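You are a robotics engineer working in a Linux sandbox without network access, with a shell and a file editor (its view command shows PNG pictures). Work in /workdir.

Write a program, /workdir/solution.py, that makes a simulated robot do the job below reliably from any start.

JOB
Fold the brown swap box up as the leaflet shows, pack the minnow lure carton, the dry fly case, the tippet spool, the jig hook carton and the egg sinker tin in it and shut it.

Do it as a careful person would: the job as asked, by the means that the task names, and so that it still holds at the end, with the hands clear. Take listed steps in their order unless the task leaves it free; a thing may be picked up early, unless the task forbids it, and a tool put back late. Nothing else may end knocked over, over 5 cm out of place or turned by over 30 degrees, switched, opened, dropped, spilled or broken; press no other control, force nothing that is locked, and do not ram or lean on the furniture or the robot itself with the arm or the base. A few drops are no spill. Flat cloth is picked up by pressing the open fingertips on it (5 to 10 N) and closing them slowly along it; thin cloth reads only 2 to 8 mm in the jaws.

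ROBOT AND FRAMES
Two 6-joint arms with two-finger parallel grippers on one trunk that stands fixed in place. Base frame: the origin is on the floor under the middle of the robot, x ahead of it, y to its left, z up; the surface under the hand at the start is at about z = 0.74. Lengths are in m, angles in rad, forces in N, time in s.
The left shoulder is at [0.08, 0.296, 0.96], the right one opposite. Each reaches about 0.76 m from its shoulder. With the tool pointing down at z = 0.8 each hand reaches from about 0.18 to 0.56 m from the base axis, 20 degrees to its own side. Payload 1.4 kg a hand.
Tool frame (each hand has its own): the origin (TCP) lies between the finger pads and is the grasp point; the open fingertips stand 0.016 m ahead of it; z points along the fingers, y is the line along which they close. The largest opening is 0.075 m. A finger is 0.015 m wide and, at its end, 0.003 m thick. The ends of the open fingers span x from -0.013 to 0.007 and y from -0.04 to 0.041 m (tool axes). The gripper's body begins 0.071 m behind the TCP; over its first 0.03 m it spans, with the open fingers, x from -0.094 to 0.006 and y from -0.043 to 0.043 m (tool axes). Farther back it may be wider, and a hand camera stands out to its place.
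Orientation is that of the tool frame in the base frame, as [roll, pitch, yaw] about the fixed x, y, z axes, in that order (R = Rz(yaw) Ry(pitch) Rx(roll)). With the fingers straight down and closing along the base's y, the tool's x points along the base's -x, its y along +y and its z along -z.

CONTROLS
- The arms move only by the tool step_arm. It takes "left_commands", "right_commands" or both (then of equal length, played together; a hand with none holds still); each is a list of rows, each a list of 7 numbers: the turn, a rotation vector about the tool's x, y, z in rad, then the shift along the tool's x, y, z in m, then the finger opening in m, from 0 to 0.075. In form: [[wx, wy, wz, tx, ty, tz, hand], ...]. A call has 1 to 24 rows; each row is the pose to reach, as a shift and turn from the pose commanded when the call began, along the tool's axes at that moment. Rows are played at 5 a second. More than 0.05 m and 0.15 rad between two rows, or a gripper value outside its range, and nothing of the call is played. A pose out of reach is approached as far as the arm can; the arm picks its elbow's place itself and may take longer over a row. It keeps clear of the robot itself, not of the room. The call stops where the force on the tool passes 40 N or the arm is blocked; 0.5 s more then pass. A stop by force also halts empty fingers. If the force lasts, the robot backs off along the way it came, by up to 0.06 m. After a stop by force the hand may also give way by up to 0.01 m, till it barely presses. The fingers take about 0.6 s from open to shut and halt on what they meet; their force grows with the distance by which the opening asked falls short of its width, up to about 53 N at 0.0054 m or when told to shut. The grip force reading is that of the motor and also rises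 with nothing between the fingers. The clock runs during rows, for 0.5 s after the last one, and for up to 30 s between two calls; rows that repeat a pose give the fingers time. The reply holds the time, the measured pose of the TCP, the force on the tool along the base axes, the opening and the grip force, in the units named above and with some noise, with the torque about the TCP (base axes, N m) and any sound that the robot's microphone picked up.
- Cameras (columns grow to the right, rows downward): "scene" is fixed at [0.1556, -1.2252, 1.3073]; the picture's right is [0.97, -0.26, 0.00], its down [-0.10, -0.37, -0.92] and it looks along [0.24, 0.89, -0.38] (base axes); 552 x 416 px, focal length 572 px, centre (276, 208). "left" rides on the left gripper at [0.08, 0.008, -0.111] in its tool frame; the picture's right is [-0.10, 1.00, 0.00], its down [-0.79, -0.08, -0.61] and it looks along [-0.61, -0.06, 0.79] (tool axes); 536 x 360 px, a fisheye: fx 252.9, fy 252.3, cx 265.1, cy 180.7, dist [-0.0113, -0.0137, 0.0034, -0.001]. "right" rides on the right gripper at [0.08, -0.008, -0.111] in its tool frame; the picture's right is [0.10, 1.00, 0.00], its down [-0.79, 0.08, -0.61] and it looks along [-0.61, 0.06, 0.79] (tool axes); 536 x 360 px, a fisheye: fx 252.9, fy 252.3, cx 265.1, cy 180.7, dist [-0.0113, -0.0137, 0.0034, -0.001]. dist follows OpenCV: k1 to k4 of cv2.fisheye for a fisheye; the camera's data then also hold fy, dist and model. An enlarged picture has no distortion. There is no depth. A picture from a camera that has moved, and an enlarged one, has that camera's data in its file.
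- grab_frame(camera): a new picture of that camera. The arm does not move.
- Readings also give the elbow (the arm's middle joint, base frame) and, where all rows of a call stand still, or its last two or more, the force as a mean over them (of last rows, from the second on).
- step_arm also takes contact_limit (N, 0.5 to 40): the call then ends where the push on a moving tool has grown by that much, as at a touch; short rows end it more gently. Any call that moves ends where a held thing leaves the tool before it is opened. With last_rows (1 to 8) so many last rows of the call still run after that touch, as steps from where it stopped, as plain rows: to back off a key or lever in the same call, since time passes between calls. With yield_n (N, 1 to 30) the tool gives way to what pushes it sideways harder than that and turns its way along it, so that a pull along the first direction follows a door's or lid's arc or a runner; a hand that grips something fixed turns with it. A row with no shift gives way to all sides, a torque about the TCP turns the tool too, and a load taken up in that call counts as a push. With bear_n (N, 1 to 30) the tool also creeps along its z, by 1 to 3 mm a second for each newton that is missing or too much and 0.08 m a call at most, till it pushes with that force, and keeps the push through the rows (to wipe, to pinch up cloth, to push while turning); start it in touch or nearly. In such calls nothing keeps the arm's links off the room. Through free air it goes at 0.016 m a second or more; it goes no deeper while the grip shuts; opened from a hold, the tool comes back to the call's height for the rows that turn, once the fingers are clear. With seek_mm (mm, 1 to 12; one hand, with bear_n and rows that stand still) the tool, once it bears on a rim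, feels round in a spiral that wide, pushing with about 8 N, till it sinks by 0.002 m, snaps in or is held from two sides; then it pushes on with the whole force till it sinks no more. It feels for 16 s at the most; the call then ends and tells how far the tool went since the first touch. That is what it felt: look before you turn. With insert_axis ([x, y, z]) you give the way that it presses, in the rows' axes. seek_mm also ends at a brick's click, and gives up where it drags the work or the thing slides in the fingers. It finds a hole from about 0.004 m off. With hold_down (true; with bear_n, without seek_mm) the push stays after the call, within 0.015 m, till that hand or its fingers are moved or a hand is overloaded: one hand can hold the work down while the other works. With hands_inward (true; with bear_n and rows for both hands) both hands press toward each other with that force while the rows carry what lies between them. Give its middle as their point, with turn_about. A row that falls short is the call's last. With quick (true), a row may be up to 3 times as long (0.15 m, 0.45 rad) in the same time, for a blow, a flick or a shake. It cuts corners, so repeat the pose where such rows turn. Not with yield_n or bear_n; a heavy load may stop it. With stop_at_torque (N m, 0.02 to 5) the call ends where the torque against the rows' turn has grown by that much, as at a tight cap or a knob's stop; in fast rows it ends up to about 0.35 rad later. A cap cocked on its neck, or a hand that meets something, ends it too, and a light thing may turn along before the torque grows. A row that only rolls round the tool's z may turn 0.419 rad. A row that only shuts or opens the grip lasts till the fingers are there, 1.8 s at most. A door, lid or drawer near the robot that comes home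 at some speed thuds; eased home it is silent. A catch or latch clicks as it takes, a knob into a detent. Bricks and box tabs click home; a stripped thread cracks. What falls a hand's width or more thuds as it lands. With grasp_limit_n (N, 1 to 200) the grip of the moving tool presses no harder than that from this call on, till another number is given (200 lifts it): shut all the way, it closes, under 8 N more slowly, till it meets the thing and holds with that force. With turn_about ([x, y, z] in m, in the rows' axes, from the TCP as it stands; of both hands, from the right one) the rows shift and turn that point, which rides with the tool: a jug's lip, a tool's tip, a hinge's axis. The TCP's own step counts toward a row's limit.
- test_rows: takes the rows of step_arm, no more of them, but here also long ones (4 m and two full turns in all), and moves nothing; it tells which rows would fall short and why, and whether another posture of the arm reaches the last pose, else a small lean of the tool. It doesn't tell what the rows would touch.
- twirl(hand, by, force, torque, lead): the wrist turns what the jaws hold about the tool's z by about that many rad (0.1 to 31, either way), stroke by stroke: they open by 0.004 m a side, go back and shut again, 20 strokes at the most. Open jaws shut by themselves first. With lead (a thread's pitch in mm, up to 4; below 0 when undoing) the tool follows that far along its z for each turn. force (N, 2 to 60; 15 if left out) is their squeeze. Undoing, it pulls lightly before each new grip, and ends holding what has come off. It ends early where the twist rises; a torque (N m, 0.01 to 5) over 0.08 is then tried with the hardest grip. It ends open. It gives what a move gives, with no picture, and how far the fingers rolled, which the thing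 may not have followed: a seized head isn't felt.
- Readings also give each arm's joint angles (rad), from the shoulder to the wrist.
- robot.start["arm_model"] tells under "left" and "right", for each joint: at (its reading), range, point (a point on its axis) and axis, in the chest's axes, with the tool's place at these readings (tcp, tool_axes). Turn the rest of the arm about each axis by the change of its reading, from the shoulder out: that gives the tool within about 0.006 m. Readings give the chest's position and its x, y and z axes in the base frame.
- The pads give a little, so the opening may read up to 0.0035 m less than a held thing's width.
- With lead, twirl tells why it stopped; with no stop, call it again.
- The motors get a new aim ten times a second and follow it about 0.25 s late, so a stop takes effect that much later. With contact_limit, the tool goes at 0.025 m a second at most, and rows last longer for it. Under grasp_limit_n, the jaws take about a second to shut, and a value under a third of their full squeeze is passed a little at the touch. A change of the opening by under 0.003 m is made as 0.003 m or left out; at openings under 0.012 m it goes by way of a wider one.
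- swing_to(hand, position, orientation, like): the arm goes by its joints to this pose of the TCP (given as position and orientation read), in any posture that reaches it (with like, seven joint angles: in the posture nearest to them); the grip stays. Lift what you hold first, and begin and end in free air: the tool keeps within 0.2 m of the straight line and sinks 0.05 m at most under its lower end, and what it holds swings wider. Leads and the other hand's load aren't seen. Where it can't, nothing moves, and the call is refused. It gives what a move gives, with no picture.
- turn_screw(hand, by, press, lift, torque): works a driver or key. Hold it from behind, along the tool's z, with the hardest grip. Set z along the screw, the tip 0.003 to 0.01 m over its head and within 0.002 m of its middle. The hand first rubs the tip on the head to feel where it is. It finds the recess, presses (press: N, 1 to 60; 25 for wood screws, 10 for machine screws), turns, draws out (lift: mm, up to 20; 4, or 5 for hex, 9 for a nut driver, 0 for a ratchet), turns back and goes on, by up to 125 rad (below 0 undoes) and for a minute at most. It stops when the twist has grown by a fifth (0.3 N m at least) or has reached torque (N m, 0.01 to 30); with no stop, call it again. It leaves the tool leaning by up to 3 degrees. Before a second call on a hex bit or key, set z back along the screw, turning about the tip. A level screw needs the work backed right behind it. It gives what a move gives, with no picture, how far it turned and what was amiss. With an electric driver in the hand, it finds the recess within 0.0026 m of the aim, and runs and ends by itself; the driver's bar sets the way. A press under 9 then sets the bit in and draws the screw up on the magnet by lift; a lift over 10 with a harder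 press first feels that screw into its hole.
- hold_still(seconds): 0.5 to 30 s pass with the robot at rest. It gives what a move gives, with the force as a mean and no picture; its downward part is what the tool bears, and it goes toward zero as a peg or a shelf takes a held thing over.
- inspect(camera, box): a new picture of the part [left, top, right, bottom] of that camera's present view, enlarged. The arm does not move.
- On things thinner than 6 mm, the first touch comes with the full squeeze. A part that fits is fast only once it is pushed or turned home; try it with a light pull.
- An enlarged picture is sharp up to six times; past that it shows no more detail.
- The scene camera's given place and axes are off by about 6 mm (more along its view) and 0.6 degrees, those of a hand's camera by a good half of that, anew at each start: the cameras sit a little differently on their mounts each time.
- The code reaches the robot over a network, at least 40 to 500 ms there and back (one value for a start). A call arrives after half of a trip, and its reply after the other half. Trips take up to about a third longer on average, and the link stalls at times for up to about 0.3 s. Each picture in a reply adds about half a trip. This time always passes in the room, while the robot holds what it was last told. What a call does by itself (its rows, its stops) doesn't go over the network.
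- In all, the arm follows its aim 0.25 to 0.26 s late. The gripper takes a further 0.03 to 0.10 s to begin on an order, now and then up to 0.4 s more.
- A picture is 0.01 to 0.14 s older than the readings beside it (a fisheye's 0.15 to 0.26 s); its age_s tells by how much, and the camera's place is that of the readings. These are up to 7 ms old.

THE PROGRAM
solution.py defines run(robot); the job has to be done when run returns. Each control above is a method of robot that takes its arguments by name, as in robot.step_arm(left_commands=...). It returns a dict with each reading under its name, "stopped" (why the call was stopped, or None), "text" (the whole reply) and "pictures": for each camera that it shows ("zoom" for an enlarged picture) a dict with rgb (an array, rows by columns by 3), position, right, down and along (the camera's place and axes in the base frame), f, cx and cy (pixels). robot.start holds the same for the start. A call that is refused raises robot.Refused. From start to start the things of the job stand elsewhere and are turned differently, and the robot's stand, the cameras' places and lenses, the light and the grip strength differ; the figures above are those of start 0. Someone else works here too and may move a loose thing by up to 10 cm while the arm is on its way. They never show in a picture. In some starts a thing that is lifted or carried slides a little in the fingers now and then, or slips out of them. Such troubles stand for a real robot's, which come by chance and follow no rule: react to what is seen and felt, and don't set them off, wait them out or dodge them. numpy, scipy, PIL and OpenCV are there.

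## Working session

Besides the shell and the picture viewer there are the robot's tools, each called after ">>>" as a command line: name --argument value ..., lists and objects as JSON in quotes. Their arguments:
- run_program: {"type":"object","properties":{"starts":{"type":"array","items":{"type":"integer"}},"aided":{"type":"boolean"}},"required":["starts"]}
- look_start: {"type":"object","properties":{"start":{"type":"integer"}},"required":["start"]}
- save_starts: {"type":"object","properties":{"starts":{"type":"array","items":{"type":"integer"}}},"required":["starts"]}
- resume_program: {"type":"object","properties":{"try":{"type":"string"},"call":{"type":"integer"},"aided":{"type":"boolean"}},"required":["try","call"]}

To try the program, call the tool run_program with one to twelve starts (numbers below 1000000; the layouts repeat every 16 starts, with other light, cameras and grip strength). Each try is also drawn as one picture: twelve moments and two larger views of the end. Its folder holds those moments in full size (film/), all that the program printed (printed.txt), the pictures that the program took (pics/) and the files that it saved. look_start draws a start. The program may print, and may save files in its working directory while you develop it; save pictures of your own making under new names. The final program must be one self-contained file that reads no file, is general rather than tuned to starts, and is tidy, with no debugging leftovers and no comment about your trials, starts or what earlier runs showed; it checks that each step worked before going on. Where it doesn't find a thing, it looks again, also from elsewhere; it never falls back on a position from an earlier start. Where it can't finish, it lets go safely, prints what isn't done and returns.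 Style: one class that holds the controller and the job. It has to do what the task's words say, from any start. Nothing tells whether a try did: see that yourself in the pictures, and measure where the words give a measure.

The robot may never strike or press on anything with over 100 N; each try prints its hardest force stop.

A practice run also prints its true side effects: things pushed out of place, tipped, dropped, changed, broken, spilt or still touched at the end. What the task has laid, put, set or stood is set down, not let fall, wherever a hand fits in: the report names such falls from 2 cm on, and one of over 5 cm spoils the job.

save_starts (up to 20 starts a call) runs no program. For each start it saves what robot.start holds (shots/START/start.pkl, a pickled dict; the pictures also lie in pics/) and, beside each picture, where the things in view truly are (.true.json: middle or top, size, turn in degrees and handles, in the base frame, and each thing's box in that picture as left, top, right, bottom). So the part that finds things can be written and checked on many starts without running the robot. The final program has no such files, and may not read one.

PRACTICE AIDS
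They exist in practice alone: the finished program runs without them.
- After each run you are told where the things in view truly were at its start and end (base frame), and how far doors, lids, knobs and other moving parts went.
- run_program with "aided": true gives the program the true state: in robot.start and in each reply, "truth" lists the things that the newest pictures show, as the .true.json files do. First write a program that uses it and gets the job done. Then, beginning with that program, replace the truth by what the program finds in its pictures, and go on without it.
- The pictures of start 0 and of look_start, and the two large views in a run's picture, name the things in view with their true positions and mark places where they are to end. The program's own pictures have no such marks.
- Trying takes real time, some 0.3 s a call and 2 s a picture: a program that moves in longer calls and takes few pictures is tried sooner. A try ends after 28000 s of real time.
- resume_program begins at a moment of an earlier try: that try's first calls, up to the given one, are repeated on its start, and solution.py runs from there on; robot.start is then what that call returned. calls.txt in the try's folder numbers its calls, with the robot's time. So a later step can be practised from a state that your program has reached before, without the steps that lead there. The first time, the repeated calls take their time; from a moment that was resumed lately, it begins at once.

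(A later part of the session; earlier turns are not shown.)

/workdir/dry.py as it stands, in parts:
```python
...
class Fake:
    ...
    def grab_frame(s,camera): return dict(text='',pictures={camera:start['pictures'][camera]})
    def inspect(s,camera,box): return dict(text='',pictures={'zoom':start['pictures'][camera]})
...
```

```bash
cd /workdir && sed -n 95,295p src/b_core.py; grep -h "STOP" runs/0{67,68,71,72}_*/log.txt | grep -v "left the tool" | cut -c1-140 | sort | uniq | head -30
```

```text
    def expect(self, name, degrees, spread):
        """Replace what is known about a crease."""
        i = FOLDS.start + NAMES.index(name)
        self.x[i] = math.radians(degrees)
        self.P[i, :] = self.P[:, i] = 0
        self.P[i, i] = math.radians(spread) ** 2

    def relax(self, degrees, *names):
        """Allow for creases having given."""
        k = [FOLDS.start + NAMES.index(name) for name in names]
        self.P[k, k] += math.radians(degrees) ** 2

    def loosen(self, shift, degrees):
        """Allow for the box having slid."""
        self.P[[0, 1, 5], [0, 1, 5]] += vec(shift, shift, math.radians(degrees)) ** 2

    # ------------------------------------------------------------------ motion

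    def solve(self, hand, tip, R):
        """The joint readings at which the fingertips truly are at a pose, and the room left to their limits."""
        arm = self.arms[hand]
        q, room = inverse(arm, tip - TIP * R[:, 2] - self.x[ARM[hand].foot], R)
        q = 2 * q - self.true_joints(hand, q, np.zeros(6))
        return np.clip(q, arm.low, arm.high), min(room + 0.04, (q - arm.low).min(), (arm.high - q).min())

    def aimed(self, hand):
        """Where the middle between the fingertips was last sent, and the tool's axes."""
        arm = self.arms[hand]
        p, R, _, _ = forward(arm, self.true_joints(hand, arm.q_aim, np.zeros(6)))
        return p + self.x[ARM[hand].foot] + TIP * R[:, 2], R

    def line(self, hand, poses, step=None):
        """Rows (joint angles, opening, wrench and its give) along straight lines through poses, or one for each."""
        arm = self.arms[hand]
        grip, wrench = arm.grip, arm.wrench
        p0, R0 = self.aimed(hand)
        rows = []
        for target in poses:
            R, gap = R0 if target.R is None else target.R, grip if target.gap is None else target.gap
            lever = R @ (target.at + vec(0, target.finger * gap / 2, 0))
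            p = p0 if target.p is None else target.p - lever
            push = np.r_[target.force, np.cross(lever, target.force)]
            turn = unrot(R0.T @ R)
            n = 1 if step is None else max(1, math.ceil(max(
                np.linalg.norm(p - p0) / step, np.linalg.norm(turn) / min(0.09, 12 * step),
                np.linalg.norm((push - wrench)[:3]) / 4) - 0.01))
            for t in np.arange(1, n + 1) / n:
                tip, load = p0 + (p - p0) * t, wrench + (push - wrench) * t
                q, reach = self.solve(hand, tip, R0 @ rot(turn * t))
                if reach < (-0.02 if step is None else -0.3):
                    raise RuntimeError("the %s hand does not reach %s" % (hand, np.round(p, 3)))
                tcp, _, points, joints = forward(arm, q)
                give = np.c_[np.cross(joints, tip - points), joints] @ load / STIFFNESS
                give *= LEAD / max(LEAD, np.linalg.norm(forward(arm, q + give)[0] - tcp))
                rows.append(SimpleNamespace(q=q, grip=grip + (gap - grip) * t, wrench=load, give=give,
                                            reach=min(reach, (q + give - arm.low).min(), (arm.high - q - give).min())))
            p0, R0, grip, wrench = p, R, gap, push
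        return rows

    def play(self, plans, **options):
        """Run rows, leading each joint by its friction and by the torque asked of it. Tells whether they all ran."""
        leads = {}
        for hand, rows in plans.items():
            arm, leads[hand] = self.arms[hand], []
            last = arm.q_aim if arm.wrench.any() else arm.q
            for row in rows:
                moving = np.abs(row.q - last) > 0.0015
                arm.way = np.where(moving, np.sign(row.q - last), arm.way)
                last = np.where(moving, row.q, last)
                lead = row.q + arm.way * (arm.drag - self.x[ARM[hand].joints][12:]) + row.give
                leads[hand].append((np.clip(lead, arm.low - 0.015, arm.high + 0.015), row.grip))
            arm.q_aim, arm.wrench = rows[-1].q, rows[-1].wrench
        return self.send(leads, **options)

    def send(self, plans, **options):
        """Send rows of commanded joint angles as they are."""
        poses = {hand: [(*self.arms[hand].sent, self.arms[hand].q_sent, self.arms[hand].grip)] for hand in plans}
        for i in range(max(map(len, plans.values()))):
            steps, parts = {}, 1
            for hand, rows in plans.items():
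                (p0, R0, q0, _), (q, grip) = poses[hand][-1], rows[min(i, len(rows) - 1)]
                p, R = forward(self.arms[hand], q)[:2]
                length = max(np.linalg.norm(p - p0) / 0.045, np.linalg.norm(unrot(R0.T @ R)) / 0.13)
                parts = max(parts, math.ceil(length))
                steps[hand] = q0, q, grip
            for hand, (q0, q1, grip) in steps.items():
                poses[hand] += [(*forward(self.arms[hand], q)[:2], q, grip) for q in np.linspace(q0, q1, parts + 1)[1:]]
        poses = {hand: rows[1:] for hand, rows in poses.items()}
        count = max(map(len, poses.values()))
        for first in range(0, count, 24):
            commands = {}
            for hand, rows in poses.items():
                p0, R0 = self.arms[hand].sent
                commands[hand + "_commands"] = [
                    [*map(float, unrot(R0.T @ R)), *map(float, (p - p0) @ R0), float(np.clip(grip, 0, OPEN))]
                    for p, R, _, grip in rows[first:first + 24]]
            reply = self.robot.step_arm(**commands, **options)
            for hand, rows in poses.items():
                arm = self.arms[hand]
                p, R, arm.q_sent, arm.grip = rows[first:first + 24][-1]
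                arm.sent = (p, R)
            if not self.heed(reply) or "out of reach" in reply["text"]:
                self.recover(plans, HANDS if reply["stopped"] else plans)
                return False
        return True

    def heed(self, reply):
        """Take in a reply. Tells whether its call ran without a stop."""
        self.take_readings(reply)
        self.clicked |= "heard: click" in reply["text"]
        self.note(reply)
        return not reply["stopped"]

    def dwell(self, seconds):
        if not self.heed(self.robot.hold_still(seconds=seconds)):
            self.recover((), HANDS)

    def recover(self, moving, halted):
        """Go on from where halted arms stand; one that was only holding takes up its load again."""
        holding = [hand for hand in halted if hand not in moving and self.arms[hand].wrench.any()]
        loads = {hand: self.arms[hand].wrench[:3] for hand in holding}
        for hand in halted:
            self.synchronise(hand)
        for hand, force in loads.items():
            self.move(hand, pose(force=0.93 * force))

    def synchronise(self, hand):
        """Make the robot's command known again by sending a hand to where it is, if the robot allows it there."""
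        arm = self.arms[hand]
        p, R = arm.read
        try:
            arm.in_step = self.heed(self.robot.swing_to(
                hand=hand, position=p.tolist(), orientation=Rotation.from_matrix(R).as_euler("xyz").tolist(),
                like=np.insert(arm.q, 2, 0).tolist()))
        except self.robot.Refused:
            arm.in_step = False
        self.remark("sync", hand, arm.in_step)
        arm.sent, arm.q_sent, arm.q_aim, arm.wrench = arm.read, arm.q.copy(), arm.q.copy(), np.zeros(6)

    def note(self, reply):
        pass

    def move(self, hand, *poses, step=0.025, **options):
        return self.play({hand: self.line(hand, poses, step)}, **options)

    def together(self, paths, **options):
        """Take both hands through poses in step, a row for each."""
        return self.play({hand: self.line(hand, poses) for hand, poses in paths.items()}, **options)

    def miss(self, hand):
        """How far the fingertips are from where they were sent."""
        return self.tool(hand)[0] - self.aimed(hand)[0]

    def settle(self, hand, within=0.001):
        """In free air, trim the command joint by joint till the hand is where it was sent."""
        arm = self.arms[hand]
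        for attempt in range(5):
            lead = arm.q_sent - arm.q
            if attempt == 0:
                trailing = lead * arm.way > 0.3 * arm.drag
                arm.drag = np.where(trailing, 0.8 * arm.drag + 0.2 * np.minimum(np.abs(lead), 2 * arm.drag), arm.drag)
            if np.linalg.norm(self.miss(hand)) < within:
                break
            short = arm.q_aim - self.x[ARM[hand].joints][12:] * self.slack(hand) - arm.q
            onward = short * lead > 0
            trim = np.where(onward, arm.q_sent + short, arm.q + short + np.sign(short) * 0.85 * arm.drag)
            off = np.abs(short) > 0.0012
            arm.way = np.where(off, np.sign(short), arm.way)
            trim = np.clip(trim, arm.q - 0.01 - 2 * arm.drag, arm.q + 0.01 + 2 * arm.drag)
            self.send({hand: [(np.where(off, trim, arm.q_sent), arm.grip)]})

    def reach(self, hand, *poses, step=0.025, within=0.001):
        ran = self.move(hand, *poses, step=step)
        self.settle(hand, within)
        return ran

    def follow(self, hand, poses, limit=18, guided=np.zeros(3), lost=np.inf):
        """Push through poses one by one, adding the force that the fingertips' lag shows to be missing,
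        except in a direction in which the work guides them. Tells whether they kept within a distance."""
        arm, extra = self.arms[hand], np.zeros(3)
        for target in poses:
            force = target.force + extra
            force *= min(1, limit / (np.linalg.norm(force) + 1e-9))
            self.move(hand, pose(target.p, target.R, target.gap, force, target.finger, target.at), step=0.005)
            _, _, points, joints = forward(arm, arm.q)
            J = np.cross(joints, self.tool(hand)[0] - points).T
            free = np.eye(3) - np.outer(guided, guided)
            give = free @ (J / STIFFNESS) @ J.T @ free + 5e-4 * np.eye(3)
            extra = free @ (force - target.force) - 0.7 * np.linalg.solve(give, free @ self.miss(hand))
            self.trace(hand, force)
            if np.linalg.norm(self.miss(hand)) > lost:
                return False
        return True

    def trace(self, hand, force):
        pass

    def spotted(self, *what):
        pass

# 228 STOP stopped in row 7 (left hand): the arm was blocked (hand on something outside); the command
# 282 STOP stopped in row 7 (left hand): the arm was blocked (hand on something outside); the command
# 303 STOP stopped in row 7 (left hand): the arm was blocked (hand on something outside); the command
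# 340 STOP stopped in row 7 (left hand): the force on the tool passed its limit at 40 N (the readings
# 343 STOP stopped in row 7 (left hand): the force on the tool passed its limit at 40 N (the readings
# 357 STOP stopped in row 7 (left hand): the arm was blocked (hand on something outside); the command
# 419 STOP stopped in row 8 (left hand): the force on the tool passed its limit at 40 N (the readings
# 422 STOP stopped in row 7 (left hand): the force on the tool passed its limit at 40 N (the readings
# 442 STOP stopped in row 6 (left hand): the force on the tool passed its limit at 40 N (the readings
# 451 STOP stopped in row 7 (left hand): the force on the tool passed its limit at 40 N (the readings
# 458 STOP stopped in row 6 (left hand): the force on the tool passed its limit at 40 N (the readings
# 458 STOP stopped in row 7 (left hand): the force on the tool passed its limit at 40 N (the readings
# 468 STOP stopped in row 7 (left hand): the force on the tool passed its limit at 43 N (the readings
# 520 STOP stopped in row 7 (left hand): the force on the tool passed its limit at 40 N (the readings
# 95 STOP stopped in row 16 (right hand): the force on the tool passed its limit at 40 N (the readin
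```

```bash
cd /workdir && cmp solution.py bak/solution_074.py && echo same && wc -l solution.py && grep -n "def lock_front" -A75 src/c_fold.py
```

```text
same
2373 solution.py
454:    def lock_front(self, R):
455-        """Slide the fingers down both walls to the base, squeeze the walls together there and rock the hand,
456-        which works the inner one down, till its tabs click."""
457-        across, foot, gap = self.box_frame()[1][:, 0], self.world((0, 0.083, 0.004)), 0.029
458-        for tilt in (3, 6, 6, 8, 4, 8, 6, 8, 4, 8, 6, 8):
459-            self.move("left", pose(gap=gap), *[pose(foot, R, gap, -13 * UP, finger=1)] * 3, step=0.008)
460-            self.probe("left", "down")
461-            spot, rocked = self.world((0, 0.078, 0.004)), rot(across * math.radians(tilt)) @ R
462-            self.move("left", *[pose(spot, R, 0, -8 * UP)] * 4, *[pose(spot, rocked, 0, -8 * UP)] * 3)
463-            self.probe("left", "squeeze")
464-            if self.clicked or self.arms["left"].gap < 0.005:
465-                break
466-            gap = 0.018 if self.arms["left"].gap < 0.012 else 0.029
467-        self.move("left", pose(R=R))
468-        self.lift_off("left", 0.03)
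469-
470-    def fold_front(self):
471-        """Raise the front wall and turn it over the ears, till the inner wall's tabs click into their slots."""
472-        self.clicked = self.clicked and self.angle("front") > 30
473-        for _ in range(6):
474-            if self.clicked:
475-                break
476-            if self.angle("sideF") < 79 or not self.nudged:
477-                self.make_room(self.squaring_paths)
478-                self.square_side()
479-            if self.angle("front") < 30:
480-                self.make_room(self.lifting_paths)
481-                self.raise_front()
482-                continue
483-            self.make_room(self.roll_paths)
484-            self.lock_front(self.roll_front())
485-            if not self.clicked:
486-                self.expect("top", 52, 1)
487-                self.relax(5, "sideF")
488-                self.look("left", front=(10, 55, 92), inner=(-50, 65, 130))
489-        if not self.clicked:
490-            raise RuntimeError("the front wall does not lock")
491-        for name, angle in dict(front=90, top=81, inner=98, fearF=90, fearN=90, sideF=89.5, sideN=89.5).items():
492-            self.expect(name, angle, 0.5)
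493-        self.withdraw("right")
494-        self.press("left", (0, 0.078, 0.045), [lean(-45, tilt, -80) for tilt in (10, 25, 40)], 22)
495-        self.lift_off("left")
```

```bash
cd /workdir && sed -n 385,450p runs/074_start320005/calls.txt | cut -c1-220; cat runs/074_start320005/printed.txt
```

```text
385 690.5 s step_arm
386 691.5 s step_arm
387 692.5 s step_arm
388 693.4 s step_arm
389 694.7 s step_arm
390 696.0 s step_arm
391 697.1 s step_arm
392 698.0 s step_arm
393 699.0 s step_arm
394 700.6 s step_arm
395 701.5 s step_arm
396 702.5 s step_arm
397 703.5 s step_arm
398 704.8 s step_arm
399 706.1 s step_arm
400 707.3 s step_arm
401 708.3 s step_arm
402 710.8 s step_arm
403 711.5 s swing_to
404 712.3 s swing_to
405 713.9 s step_arm
406 716.1 s step_arm
407 717.0 s step_arm
408 717.8 s step_arm
409 719.8 s step_arm
410 721.1 s step_arm
411 721.1 s inspect
412 722.0 s step_arm
413 722.0 s grab_frame
414 738.0 s step_arm
415 738.0 s inspect
416 738.9 s step_arm
417 739.0 s grab_frame
418 758.6 s step_arm
419 758.7 s inspect
420 759.5 s step_arm
421 759.6 s grab_frame
422 765.4 s step_arm
423 766.1 s step_arm
424 767.1 s step_arm
425 768.1 s step_arm
426 769.4 s step_arm
427 770.1 s step_arm
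428 771.1 s step_arm
429 772.1 s step_arm
430 773.1 s step_arm
431 774.6 s step_arm
432 775.5 s step_arm
433 776.5 s step_arm
434 777.5 s step_arm
435 778.3 s step_arm
436 779.5 s step_arm
437 781.1 s step_arm
438 781.9 s swing_to
439 782.6 s swing_to
440 784.2 s step_arm
441 785.4 s step_arm
442 787.7 s step_arm
443 788.5 s swing_to
444 789.3 s swing_to
445 790.9 s step_arm
446 793.0 s step_arm
447 795.2 s step_arm
448 797.6 s step_arm
449 798.5 s step_arm
450 799.3 s step_arm
The box is folded, packed and shut.
```

```bash
cd /workdir && cat src/b_core.py | sed -n 1,330p
```

```text
class BoxPacker:
    """Estimates the arms' errors and the state of the box from pictures, and does the job."""

    def __init__(self, robot):
        self.robot = robot
        self.arms = {}
        chest = vec(*robot.start["chest position"])
        for hand in HANDS:
            model = robot.start["arm_model"][hand]
            limits = np.array(model["range"])[JOINTS]
            self.arms[hand] = SimpleNamespace(
                at=np.array(model["at"])[JOINTS], low=limits[:, 0] + 0.04, high=limits[:, 1] - 0.04,
                points=np.array(model["point"])[JOINTS] + chest, axes=unit(np.array(model["axis"])[JOINTS]),
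                tcp=np.array(model["tcp"]) + chest, tool=squared(np.array(model["tool_axes"]).T),
                drag=vec(0.004, 0.013, 0.009, 0.009, 0.010, 0.007), way=np.zeros(6),
                grip=OPEN, wrench=np.zeros(6), in_step=True)
        for arm in self.arms.values():
            arm.low[2] = ELBOW
            rest_pose(arm)
        self.take_readings(robot.start)
        for hand, arm in self.arms.items():
            arm.sent = arm.read
            arm.q_sent = arm.q.copy()
            arm.q_aim = arm.q.copy()
        self.x = np.zeros(STATES)
        spread = np.zeros(STATES)
        spread[BOX] = 0.02, 0.02, 0.002, 1e-4, 1e-4, 0.05
        spread[FOLDS] = 1e-4
        spread[SCENE] = 0.012, 0.012, 0.012, 0.008, 0.008, 0.008
        for part in ARM.values():
            spread[part.joints] = np.radians([1, 1.8, 1.8, 1.8, 1.5, 1.5, .15, .2, .4, .4, .3, .3, .2] + [.1] * 5)
            spread[part.foot] = 0.002
            spread[part.mount] = 0.005, 0.005, 0.005, 0.0035, 0.0035, 0.0035
        self.P = np.diag(spread ** 2)
        self.x[2] = TABLE
        self.home = None
        self.scene = robot.start["pictures"]["scene"]
        self.nudged = False
        self.clicked = False
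        self.last_ranges = {}
        self.goods = {}
        self.shapes = dict(GOODS)
        self.laid = {}
        self.calibrated = set()

    # ------------------------------------------------------------------ readings and frames

    def take_readings(self, reply):
        for hand, arm in self.arms.items():
            turn = Rotation.from_euler("xyz", reply[hand + "_orientation"])
            arm.read = vec(*reply[hand + "_position"]), turn.as_matrix()
            arm.q = np.array(reply[hand + "_joint angles"])[JOINTS]
            arm.gap = reply[hand + "_finger_gap"]
            arm.force = vec(*reply[hand + "_ft_force"])

    def true_joints(self, hand, q, slack):
        return q + error_terms(self.arms[hand], q, slack) @ self.x[ARM[hand].joints]

    def slack(self, hand):
        arm = self.arms[hand]
        return np.tanh((arm.q_sent - arm.q) / 0.003)

    def tool(self, hand, q=None):
        """Where the middle between the fingertips truly is, and the tool's axes."""
        arm = self.arms[hand]
        p, R, _, _ = forward(arm, self.true_joints(hand, arm.q if q is None else q, self.slack(hand)))
        return p + self.x[ARM[hand].foot] + TIP * R[:, 2], R

    def finger(self, hand, finger):
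        """Where the inner edge of one fingertip truly is."""
        p, R = self.tool(hand)
        return p + finger * self.arms[hand].gap / 2 * R[:, 1]

    def balls(self, hand):
        arm = self.arms[hand]
        return arm_balls(arm, self.true_joints(hand, arm.q, np.zeros(6)), arm.gap)

    def box_frame(self):
        return self.x[0:3].copy(), rot(self.x[3:6])

    def world(self, point, R=None):
        """A point, or a pose, of the box frame in the base frame."""
        origin, turn = self.box_frame()
        p = origin + np.asarray(point, float) @ turn.T
        return p if R is None else (p, turn @ R)

    def local(self, point):
        origin, turn = self.box_frame()
        return (np.asarray(point, float) - origin) @ turn

    def angle(self, name):
        return math.degrees(self.x[FOLDS][NAMES.index(name)])

    def expect(self, name, degrees, spread):
        """Replace what is known about a crease."""
        i = FOLDS.start + NAMES.index(name)
        self.x[i] = math.radians(degrees)
        self.P[i, :] = self.P[:, i] = 0
        self.P[i, i] = math.radians(spread) ** 2

    def relax(self, degrees, *names):
        """Allow for creases having given."""
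        k = [FOLDS.start + NAMES.index(name) for name in names]
        self.P[k, k] += math.radians(degrees) ** 2

    def loosen(self, shift, degrees):
        """Allow for the box having slid."""
        self.P[[0, 1, 5], [0, 1, 5]] += vec(shift, shift, math.radians(degrees)) ** 2

    # ------------------------------------------------------------------ motion

    def solve(self, hand, tip, R):
        """The joint readings at which the fingertips truly are at a pose, and the room left to their limits."""
        arm = self.arms[hand]
        q, room = inverse(arm, tip - TIP * R[:, 2] - self.x[ARM[hand].foot], R)
        q = 2 * q - self.true_joints(hand, q, np.zeros(6))
        return np.clip(q, arm.low, arm.high), min(room + 0.04, (q - arm.low).min(), (arm.high - q).min())

    def aimed(self, hand):
        """Where the middle between the fingertips was last sent, and the tool's axes."""
        arm = self.arms[hand]
        p, R, _, _ = forward(arm, self.true_joints(hand, arm.q_aim, np.zeros(6)))
        return p + self.x[ARM[hand].foot] + TIP * R[:, 2], R

    def line(self, hand, poses, step=None):
        """Rows (joint angles, opening, wrench and its give) along straight lines through poses, or one for each."""
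        arm = self.arms[hand]
        grip, wrench = arm.grip, arm.wrench
        p0, R0 = self.aimed(hand)
        rows = []
        for target in poses:
            R, gap = R0 if target.R is None else target.R, grip if target.gap is None else target.gap
            lever = R @ (target.at + vec(0, target.finger * gap / 2, 0))
            p = p0 if target.p is None else target.p - lever
            push = np.r_[target.force, np.cross(lever, target.force)]
            turn = unrot(R0.T @ R)
            n = 1 if step is None else max(1, math.ceil(max(
                np.linalg.norm(p - p0) / step, np.linalg.norm(turn) / min(0.09, 12 * step),
                np.linalg.norm((push - wrench)[:3]) / 4) - 0.01))
            for t in np.arange(1, n + 1) / n:
                tip, load = p0 + (p - p0) * t, wrench + (push - wrench) * t
                q, reach = self.solve(hand, tip, R0 @ rot(turn * t))
                if reach < (-0.02 if step is None else -0.3):
                    raise RuntimeError("the %s hand does not reach %s" % (hand, np.round(p, 3)))
                tcp, _, points, joints = forward(arm, q)
                give = np.c_[np.cross(joints, tip - points), joints] @ load / STIFFNESS
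                give *= LEAD / max(LEAD, np.linalg.norm(forward(arm, q + give)[0] - tcp))
                rows.append(SimpleNamespace(q=q, grip=grip + (gap - grip) * t, wrench=load, give=give,
                                            reach=min(reach, (q + give - arm.low).min(), (arm.high - q - give).min())))
            p0, R0, grip, wrench = p, R, gap, push
        return rows

    def play(self, plans, **options):
        """Run rows, leading each joint by its friction and by the torque asked of it. Tells whether they all ran."""
        leads = {}
        for hand, rows in plans.items():
            arm, leads[hand] = self.arms[hand], []
            last = arm.q_aim if arm.wrench.any() else arm.q
            for row in rows:
                moving = np.abs(row.q - last) > 0.0015
                arm.way = np.where(moving, np.sign(row.q - last), arm.way)
                last = np.where(moving, row.q, last)
                lead = row.q + arm.way * (arm.drag - self.x[ARM[hand].joints][12:]) + row.give
                leads[hand].append((np.clip(lead, arm.low - 0.015, arm.high + 0.015), row.grip))
            arm.q_aim, arm.wrench = rows[-1].q, rows[-1].wrench
        return self.send(leads, **options)

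    def send(self, plans, **options):
        """Send rows of commanded joint angles as they are."""
        poses = {hand: [(*self.arms[hand].sent, self.arms[hand].q_sent, self.arms[hand].grip)] for hand in plans}
        for i in range(max(map(len, plans.values()))):
            steps, parts = {}, 1
            for hand, rows in plans.items():
                (p0, R0, q0, _), (q, grip) = poses[hand][-1], rows[min(i, len(rows) - 1)]
                p, R = forward(self.arms[hand], q)[:2]
                length = max(np.linalg.norm(p - p0) / 0.045, np.linalg.norm(unrot(R0.T @ R)) / 0.13)
                parts = max(parts, math.ceil(length))
                steps[hand] = q0, q, grip
            for hand, (q0, q1, grip) in steps.items():
                poses[hand] += [(*forward(self.arms[hand], q)[:2], q, grip) for q in np.linspace(q0, q1, parts + 1)[1:]]
        poses = {hand: rows[1:] for hand, rows in poses.items()}
        count = max(map(len, poses.values()))
        for first in range(0, count, 24):
            commands = {}
            for hand, rows in poses.items():
                p0, R0 = self.arms[hand].sent
                commands[hand + "_commands"] = [
                    [*map(float, unrot(R0.T @ R)), *map(float, (p - p0) @ R0), float(np.clip(grip, 0, OPEN))]
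                    for p, R, _, grip in rows[first:first + 24]]
            reply = self.robot.step_arm(**commands, **options)
            for hand, rows in poses.items():
                arm = self.arms[hand]
                p, R, arm.q_sent, arm.grip = rows[first:first + 24][-1]
                arm.sent = (p, R)
            if not self.heed(reply) or "out of reach" in reply["text"]:
                self.recover(plans, HANDS if reply["stopped"] else plans)
                return False
        return True

    def heed(self, reply):
        """Take in a reply. Tells whether its call ran without a stop."""
        self.take_readings(reply)
        self.clicked |= "heard: click" in reply["text"]
        self.note(reply)
        return not reply["stopped"]

    def dwell(self, seconds):
        if not self.heed(self.robot.hold_still(seconds=seconds)):
            self.recover((), HANDS)

    def recover(self, moving, halted):
        """Go on from where halted arms stand; one that was only holding takes up its load again."""
        holding = [hand for hand in halted if hand not in moving and self.arms[hand].wrench.any()]
        loads = {hand: self.arms[hand].wrench[:3] for hand in holding}
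        for hand in halted:
            self.synchronise(hand)
        for hand, force in loads.items():
            self.move(hand, pose(force=0.93 * force))

    def synchronise(self, hand):
        """Make the robot's command known again by sending a hand to where it is, if the robot allows it there."""
        arm = self.arms[hand]
        p, R = arm.read
        try:
            arm.in_step = self.heed(self.robot.swing_to(
                hand=hand, position=p.tolist(), orientation=Rotation.from_matrix(R).as_euler("xyz").tolist(),
                like=np.insert(arm.q, 2, 0).tolist()))
        except self.robot.Refused:
            arm.in_step = False
        self.remark("sync", hand, arm.in_step)
        arm.sent, arm.q_sent, arm.q_aim, arm.wrench = arm.read, arm.q.copy(), arm.q.copy(), np.zeros(6)

    def note(self, reply):
        pass

    def move(self, hand, *poses, step=0.025, **options):
        return self.play({hand: self.line(hand, poses, step)}, **options)

    def together(self, paths, **options):
        """Take both hands through poses in step, a row for each."""
        return self.play({hand: self.line(hand, poses) for hand, poses in paths.items()}, **options)

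    def miss(self, hand):
        """How far the fingertips are from where they were sent."""
        return self.tool(hand)[0] - self.aimed(hand)[0]

    def settle(self, hand, within=0.001):
        """In free air, trim the command joint by joint till the hand is where it was sent."""
        arm = self.arms[hand]
        for attempt in range(5):
            lead = arm.q_sent - arm.q
            if attempt == 0:
                trailing = lead * arm.way > 0.3 * arm.drag
                arm.drag = np.where(trailing, 0.8 * arm.drag + 0.2 * np.minimum(np.abs(lead), 2 * arm.drag), arm.drag)
            if np.linalg.norm(self.miss(hand)) < within:
                break
            short = arm.q_aim - self.x[ARM[hand].joints][12:] * self.slack(hand) - arm.q
            onward = short * lead > 0
            trim = np.where(onward, arm.q_sent + short, arm.q + short + np.sign(short) * 0.85 * arm.drag)
            off = np.abs(short) > 0.0012
            arm.way = np.where(off, np.sign(short), arm.way)
            trim = np.clip(trim, arm.q - 0.01 - 2 * arm.drag, arm.q + 0.01 + 2 * arm.drag)
            self.send({hand: [(np.where(off, trim, arm.q_sent), arm.grip)]})

    def reach(self, hand, *poses, step=0.025, within=0.001):
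        ran = self.move(hand, *poses, step=step)
        self.settle(hand, within)
        return ran

    def follow(self, hand, poses, limit=18, guided=np.zeros(3), lost=np.inf):
        """Push through poses one by one, adding the force that the fingertips' lag shows to be missing,
        except in a direction in which the work guides them. Tells whether they kept within a distance."""
        arm, extra = self.arms[hand], np.zeros(3)
        for target in poses:
            force = target.force + extra
            force *= min(1, limit / (np.linalg.norm(force) + 1e-9))
            self.move(hand, pose(target.p, target.R, target.gap, force, target.finger, target.at), step=0.005)
            _, _, points, joints = forward(arm, arm.q)
            J = np.cross(joints, self.tool(hand)[0] - points).T
            free = np.eye(3) - np.outer(guided, guided)
            give = free @ (J / STIFFNESS) @ J.T @ free + 5e-4 * np.eye(3)
            extra = free @ (force - target.force) - 0.7 * np.linalg.solve(give, free @ self.miss(hand))
            self.trace(hand, force)
            if np.linalg.norm(self.miss(hand)) > lost:
                return False
        return True

    def trace(self, hand, force):
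        pass

    def spotted(self, *what):
        pass

    def probe(self, hand, tag):
        pass

    def remark(self, *words):
        pass

    def surroundings(self, hand, working=False):
        """A function that tells the room between an arm at some joint angles and all that it may not touch;
        at work, it may touch the box, and the table with its fingers."""
        arm, other = self.arms[hand], OTHER[hand]
        others, sizes = map(np.concatenate, zip(self.balls(other), shoulder_balls(self.arms[other])))
        card = None if working else cKDTree(self.card_points())
        error = self.true_joints(hand, arm.q, np.zeros(6)) - arm.q

        def room(q, gap, give=0):
            balls, radii = arm_balls(arm, q + error, gap)
            asked = arm_balls(arm, q + give, gap)[0] if np.any(give) else balls
            height = balls[:, 2] - np.interp(balls[:, 1] - self.home[1], (0.18, 0.22), (TABLE, TABLE + 0.03))
            distances = [np.linalg.norm(b - np.clip(b, *PLATFORM), axis=1) for b in (balls, asked)]
            distances.append((self.home + (0.197, 0, 0) - balls) @ EASEL)
            distances.append((np.linalg.norm(balls[:, None] - others, axis=2) - sizes).min(1))
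            own_shoulder = np.minimum(balls, 1.0) * UP + arm.points[0] * (1, 1, 0)
            distances.append(np.linalg.norm(balls - own_shoulder, axis=1) - 0.045)
            distances.append(np.linalg.norm(balls[:, :2], axis=1) - 0.03)
            if working:
                height[:FINGER_BALLS] = np.inf
            else:
                distances.append(card.query(balls)[0] - CARD)
            return (np.min(distances + [height], 0) - radii).min()

        return room

    def best_fit(self, hand, paths, enough=0.0):
        """The first list of poses with enough reach and room to spare, or else the best; and what it has to spare."""
        room, best = self.surroundings(hand, working=True), (-np.inf, None)
```

```bash
cd /workdir && sed -n 385,455p src/c_fold.py; for d in runs/072_* runs/071_* runs/068_*; do grep -H "STOP" $d/log.txt | cut -c1-260; done | head -70
```

```text
        tip = crease.point + radius * crease.radial(angle) - 0.002 * crease.onward(angle) + ahead * crease.out
        return pose(tip, R, 0, force * crease.onward(angle))

    def lifting_paths(self):
        """Ways to get a finger under the front wall and swing it up."""
        span = 0.075 if self.angle("top") + self.angle("inner") < 45 else 0.038
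        for pitch in (0, 10, 20, 30):
            R = self.facing(rx(-40) @ ry(-pitch) @ DOWN)
            sweep = [(angle, min(span, np.interp(angle, (18, 60), (0.075, 0.05))), 0.5 + angle / 40)
                     for angle in range(25, 96, 10)]
            stages = (38, 0.155), (19, 0.124), (18, span - 0.005), *sweep, (60, 0.06), (60, 0.07, 0, 0.05)
            yield [self.under_front(R, *stage) for stage in stages]

    def raise_front(self):
        """Lift the blank by its near side, get a finger under the front wall and raise it."""
        poses = self.approach("left", self.lifting_paths)
        spot, R = self.aimed("right")
        self.move("left", *poses[:2])
        self.move("right", pose(), pose(spot + 0.04 * UP, rot(self.crease("front").axis * 0.12) @ R), step=0.01)
        self.move("left", poses[2], step=0.01)
        self.probe("left", "under")
        self.move("right", pose(spot, R), pose(force=-20 * UP), step=0.008)
        self.move("left", *poses[3:-2], step=0.005)
        self.probe("left", "upright")
        self.move("left", *poses[-2:], step=0.012)
        self.relax(2, "top", "inner")
        self.look("left", front=(0, 44, 60))

    def roll_paths(self):
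        """Ways to stand the front wall up and turn its upper part over the ears, between the fingers."""
        def over(bend):
            top = np.interp(bend, (0, 20, 105, 150, 180), (0, 10, 95, 97, 80))
            spot = vec(0, np.interp(bend, (50, 100), (0.157, 0.16)), 0)
            tip, normal = self.on_panel("inner", spot, front=90, top=top, inner=bend - top)
            tilt, ahead = np.interp(bend, (0, 70, 90, 130, 170), (40, 35, 28, 18, 0)), self.box_frame()[1][:, 1]
            span = np.interp(bend, (60, 80), (0.094, 0.083)) - self.local(tip)[1]
            gap = np.interp(bend, (15, 60), (0, 1)) * span / cos(tilt)
            down = np.interp(bend, (100, 120, 150), (6, 7, 3))
            inward = np.interp(bend, (60, 80, 120, 150), (0, 4, 4, 1))
            force = np.interp(bend, (0, 30), (2, 6)) * normal if bend < 65 else -down * UP - inward * ahead
            return pose(tip, self.facing(rx(-tilt) @ ry(-pitch) @ DOWN), gap, force, finger=-1)

        def sprung(angle, back=0.0, force=0.0):
            held, turn = over(bent), rot(crease.axis * math.radians(angle - 90))
            tip = crease.point + turn @ (held.p - back * held.R[:, 2] - crease.point)
            return pose(tip, turn @ held.R, held.gap + 0.012 * (force == 0), force * crease.onward(angle), finger=-1)

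        crease, start = self.crease("front"), min(self.angle("front"), 80)
        bent = np.clip(self.angle("top") + self.angle("inner") - 25, 60, 110)
        for pitch in (0, 10, 20, 25, 30, 38):
            R = self.facing(rx(-40) @ ry(-pitch) @ DOWN)
            if self.angle("top") + self.angle("inner") < 55:
                bends, poses = range(0, 141, 10), [self.under_front(R, start, 0.075, ahead=0.045)]
                poses += [self.under_front(R, angle, radius, force) for angle, radius, force in (
                    (start, 0.06, 0), (start / 2 + 45, 0.052, 1.5), (95, 0.05, 2.9), (86, 0.05, 0.5), (86, 0.074, 0.5))]
            else:
                bends, poses = np.maximum(range(0, 141, 10), bent), [sprung(start, 0.06), sprung(start)]
                poses += [sprung(angle, force=5) for angle in np.linspace(start, 90, 4)]
            locking = [pose(self.world((0, 0.078, 0.004)), self.facing(rx(tilt) @ ry(-pitch) @ DOWN), 0.01)
                       for tilt in (0, 6)]
            yield [*poses, *map(over, bends), *locking]

    def roll_front(self):
        poses = self.approach("left", self.roll_paths)
        self.move("left", *poses[:6], step=0.006)
        self.follow("left", poses[6:13])
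        self.follow("left", poses[13:-2], limit=14, guided=self.box_frame()[1][:, 1])
        return poses[-2].R

    def lock_front(self, R):
        """Slide the fingers down both walls to the base, squeeze the walls together there and rock the hand,
runs/072_start160001/log.txt:# 632 STOP stopped in row 15 (left hand): the held thing left the tool; the commanded pose is now the
runs/072_start160001/log.txt:# 766 STOP stopped in row 7 (left hand): the held thing left the tool; the commanded pose is now the 
runs/072_start160001/log.txt:# 1093 STOP stopped in row 3 (left hand): the held thing left the tool; the commanded pose is now the 
runs/072_start160002/log.txt:# 447 STOP stopped in row 2 (left hand): the held thing left the tool; the commanded pose is now the 
runs/072_start160002/log.txt:# 451 STOP stopped in row 7 (left hand): the force on the tool passed its limit at 40 N (the readings
runs/072_start160004/log.txt:# 349 STOP stopped in row 1 (left hand): the held thing left the tool; the commanded pose is now the 
runs/072_start160004/log.txt:# 354 STOP stopped in row 5 (left hand): the held thing left the tool; the commanded pose is now the 
runs/072_start160007/log.txt:# 412 STOP stopped in row 1 (left hand): the held thing left the tool; the commanded pose is now the 
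runs/072_start160007/log.txt:# 417 STOP stopped in row 5 (left hand): the held thing left the tool; the commanded pose is now the 
runs/072_start160007/log.txt:# 649 STOP stopped in row 11 (left hand): the held thing left the tool; the commanded pose is now the
runs/072_start160009/log.txt:# 438 STOP stopped in row 1 (left hand): the held thing left the tool; the commanded pose is now the 
runs/072_start160011/log.txt:# 346 STOP stopped in row 1 (left hand): the held thing left the tool; the commanded pose is now the 
runs/072_start160011/log.txt:# 350 STOP stopped in row 2 (left hand): the held thing left the tool; the commanded pose is now the 
runs/072_start160013/log.txt:# 345 STOP stopped in row 1 (left hand): the held thing left the tool; the commanded pose is now the 
runs/072_start160013/log.txt:# 349 STOP stopped in row 3 (left hand): the held thing left the tool; the commanded pose is now the 
runs/072_start160013/log.txt:# 676 STOP stopped in row 3 (left hand): the held thing left the tool; the commanded pose is now the 
runs/072_start160014/log.txt:# 450 STOP stopped in row 1 (left hand): the held thing left the tool; the commanded pose is now the 
runs/072_start160014/log.txt:# 454 STOP stopped in row 2 (left hand): the held thing left the tool; the commanded pose is now the 
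runs/072_start160014/log.txt:# 458 STOP stopped in row 6 (left hand): the force on the tool passed its limit at 40 N (the readings
runs/072_start160014/log.txt:# 669 STOP stopped in row 5 (left hand): the held thing left the tool; the commanded pose is now the 
runs/072_start160014/log.txt:# 786 STOP stopped in row 3 (left hand): the held thing left the tool; the commanded pose is now the 
runs/072_start160014/log.txt:# 818 STOP stopped in row 3 (left hand): the held thing left the tool; the commanded pose is now the 
runs/072_start160014/log.txt:# 843 STOP stopped in row 3 (left hand): the held thing left the tool; the commanded pose is now the 
runs/072_start160017/log.txt:# 444 STOP stopped in row 2 (left hand): the held thing left the tool; the commanded pose is now the 
runs/072_start160027/log.txt:# 331 STOP stopped in row 1 (left hand): the held thing left the tool; the commanded pose is now the 
runs/072_start160027/log.txt:# 336 STOP stopped in row 2 (left hand): the held thing left the tool; the commanded pose is now the 
runs/072_start160027/log.txt:# 340 STOP stopped in row 7 (left hand): the force on the tool passed its limit at 40 N (the readings
runs/072_start160030/log.txt:# 456 STOP stopped in row 1 (left hand): the held thing left the tool; the commanded pose is now the 
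runs/072_start160030/log.txt:# 460 STOP stopped in row 3 (left hand): the held thing left the tool; the commanded pose is now the 
runs/072_start160030/log.txt:# 464 STOP stopped in row 3 (left hand): the held thing left the tool; the commanded pose is now the 
runs/072_start160030/log.txt:# 828 STOP stopped in row 3 (left hand): the held thing left the tool; the commanded pose is now the 
runs/072_start160030/log.txt:# 853 STOP stopped in row 3 (left hand): the held thing left the tool; the commanded pose is now the 
runs/072_start160046/log.txt:# 452 STOP stopped in row 1 (left hand): the held thing left the tool; the commanded pose is now the 
runs/072_start160046/log.txt:# 457 STOP stopped in row 2 (left hand): the held thing left the tool; the commanded pose is now the 
runs/072_start160046/log.txt:# 758 STOP stopped in row 3 (left hand): the held thing left the tool; the commanded pose is now the 
runs/072_start160046/log.txt:# 817 STOP stopped in row 3 (left hand): the held thing left the tool; the commanded pose is now the 
runs/071_start190/log.txt:# 447 STOP stopped in row 1 (left hand): the held thing left the tool; the commanded pose is now the 
runs/071_start190/log.txt:# 451 STOP stopped in row 3 (left hand): the held thing left the tool; the commanded pose is now the 
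runs/071_start190/log.txt:# 455 STOP stopped in row 4 (left hand): the held thing left the tool; the commanded pose is now the 
runs/071_start731211/log.txt:# 343 STOP stopped in row 1 (left hand): the held thing left the tool; the commanded pose is now the 
runs/071_start731211/log.txt:# 567 STOP stopped in row 7 (left hand): the held thing left the tool; the commanded pose is now the 
runs/071_start731214/log.txt:# 450 STOP stopped in row 1 (left hand): the held thing left the tool; the commanded pose is now the 
runs/071_start731214/log.txt:# 808 STOP stopped in row 3 (left hand): the held thing left the tool; the commanded pose is now the 
runs/071_start94/log.txt:# 449 STOP stopped in row 1 (left hand): the held thing left the tool; the commanded pose is now the 
runs/071_start94/log.txt:# 454 STOP stopped in row 2 (left hand): the held thing left the tool; the commanded pose is now the 
runs/071_start94/log.txt:# 458 STOP stopped in row 7 (left hand): the force on the tool passed its limit at 40 N (the readings
runs/071_start94/log.txt:# 798 STOP stopped in row 3 (left hand): the held thing left the tool; the commanded pose is now the 
runs/068_start145/log.txt:# 470 STOP stopped in row 1 (left hand): the held thing left the tool; the commanded pose is now the 
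runs/068_start145/log.txt:# 474 STOP stopped in row 3 (left hand): the held thing left the tool; the commanded pose is now the 
runs/068_start146/log.txt:# 417 STOP stopped in row 3 (left hand): the held thing left the tool; the commanded pose is now the 
runs/068_start146/log.txt:# 422 STOP stopped in row 7 (left hand): the force on the tool passed its limit at 40 N (the readings
runs/068_start147/log.txt:# 334 STOP stopped in row 1 (left hand): the held thing left the tool; the commanded pose is now the 
runs/068_start147/log.txt:# 338 STOP stopped in row 3 (left hand): the held thing left the tool; the commanded pose is now the 
runs/068_start147/log.txt:# 343 STOP stopped in row 7 (left hand): the force on the tool passed its limit at 40 N (the readings
runs/068_start149/log.txt:# 434 STOP stopped in row 1 (left hand): the held thing left the tool; the commanded pose is now the 
runs/068_start149/log.txt:# 438 STOP stopped in row 2 (left hand): the held thing left the tool; the commanded pose is now the 
runs/068_start149/log.txt:# 442 STOP stopped in row 6 (left hand): the force on the tool passed its limit at 40 N (the readings
runs/068_start151/log.txt:# 416 STOP stopped in row 1 (left hand): the held thing left the tool; the commanded pose is now the 
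runs/068_start151/log.txt:# 420 STOP stopped in row 3 (left hand): the held thing left the tool; the commanded pose is now the 
runs/068_start152/log.txt:# 402 STOP stopped in row 1 (left hand): the held thing left the tool; the commanded pose is now the 
runs/068_start152/log.txt:# 406 STOP stopped in row 3 (left hand): the held thing left the tool; the commanded pose is now the 
runs/068_start153/log.txt:# 414 STOP stopped in row 1 (left hand): the held thing left the tool; the commanded pose is now the 
runs/068_start153/log.txt:# 419 STOP stopped in row 8 (left hand): the force on the tool passed its limit at 40 N (the readings
runs/068_start154/log.txt:# 95 STOP stopped in row 16 (right hand): the force on the tool passed its limit at 40 N (the readin
runs/068_start156/log.txt:# 371 STOP stopped in row 1 (left hand): the held thing left the tool; the commanded pose is now the 
runs/068_start156/log.txt:# 375 STOP stopped in row 3 (left hand): the held thing left the tool; the commanded pose is now the 
runs/068_start157/log.txt:# 331 STOP stopped in row 2 (left hand): the held thing left the tool; the commanded pose is now the 
runs/068_start157/log.txt:# 546 STOP stopped in row 10 (left hand): the held thing left the tool; the commanded pose is now the
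runs/068_start190/log.txt:# 439 STOP stopped in row 1 (left hand): the held thing left the tool; the commanded pose is now the 
runs/068_start190/log.txt:# 440 STOP stopped (left hand): the held thing left the tool; the commanded pose is now the measured 
```

```bash
cd /workdir && cat > solution.py <<'EOF'
def run(robot):
    print(robot.start["text"])
    robot.grab_frame(camera="left")
    robot.inspect(camera="scene", box=[180, 150, 380, 300])
EOF
sed -n '/# 44[0-9] /,/# 46[0-9] /p' runs/072_start160014/log.txt | cut -c1-330 | head -50; grep -n "STOP" -B6 -A6 runs/072_start160027/log.txt | cut -c1-300 | head -60
```

```text
114-  > 325 [-2. 48. 63.] miss [-2. -6. -0.] ff [ 0.3 -1.4 -6.5] gap 0.0492 2.3
115-  > 326 [-2. 47. 57.] miss [-2. -4. -1.] ff [ 0. -2. -6.] gap 0.0462 1.2
116-  > 327 [-2. 47. 53.] miss [-1. -1. -0.] ff [ 0.2 -4.  -6. ] gap 0.0414 1.2
117-  > 328 [-2. 46. 46.] miss [-2. -1. -1.] ff [ 0.3 -4.  -6.1] gap 0.0414 0.1
118-  > 329 [-2. 45. 44.] miss [-2. -1.  3.] ff [ 0.5 -4.  -6.1] gap 0.0414 0.7
119-  > 330 [-2. 47. 40.] miss [-2. -0.  5.] ff [ 0.8 -4.  -7. ] gap 0.0385 0.5
120:# 331 STOP stopped in row 1 (left hand): the held thing left the tool; the commanded pose is now the 
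121-  remark sync left True
122-  remark sync right True
123-  > 334 [ 1. 48. 41.] miss [0. 0. 0.] ff [ 1.2 -4.  -8.3] gap 0.0363 3.0
124-  > 335 [-1. 50. 36.] miss [-0. -2. 10.] ff [ 1.2 -3.  -7. ] gap 0.0326 5.1
125:# 336 STOP stopped in row 2 (left hand): the held thing left the tool; the commanded pose is now the 
126-  remark sync left True
127-  remark sync right True
128-  > 339 [ 1. 54. 36.] miss [ 0.  0. -0.] ff [ 1.7 -2.  -7. ] gap 0.0278 5.2
129:# 340 STOP stopped in row 7 (left hand): the force on the tool passed its limit at 40 N (the readings
130-  remark sync left True
131-  remark sync right True
132-# 343 down left t 698.7 tip [ 0.1 65.6  5.8] miss [ 0.3 -0.4  0.7] [-0.1 -0.1  0. ] F [0.  0.5 0.4] gap 0.0274 grip 3.5
133-# 344 squeeze left t 701.1 tip [-1.  74.7  3.9] miss [-0.8 -3.5  0.1] [-1.2  0.8 -0.2] F [ 0.4  1.8 10. ] gap 0.0085 grip 57.2
134-# 345 down left t 703.4 tip [-3.3 76.3  2.3] miss [-3.1  2.1 -1.4] [-0.2  1.4  0.7] F [ 1.9 -0.6 12.5] gap 0.0185 grip 0.0
135-# 346 TEXT ['heard: click, click']
```

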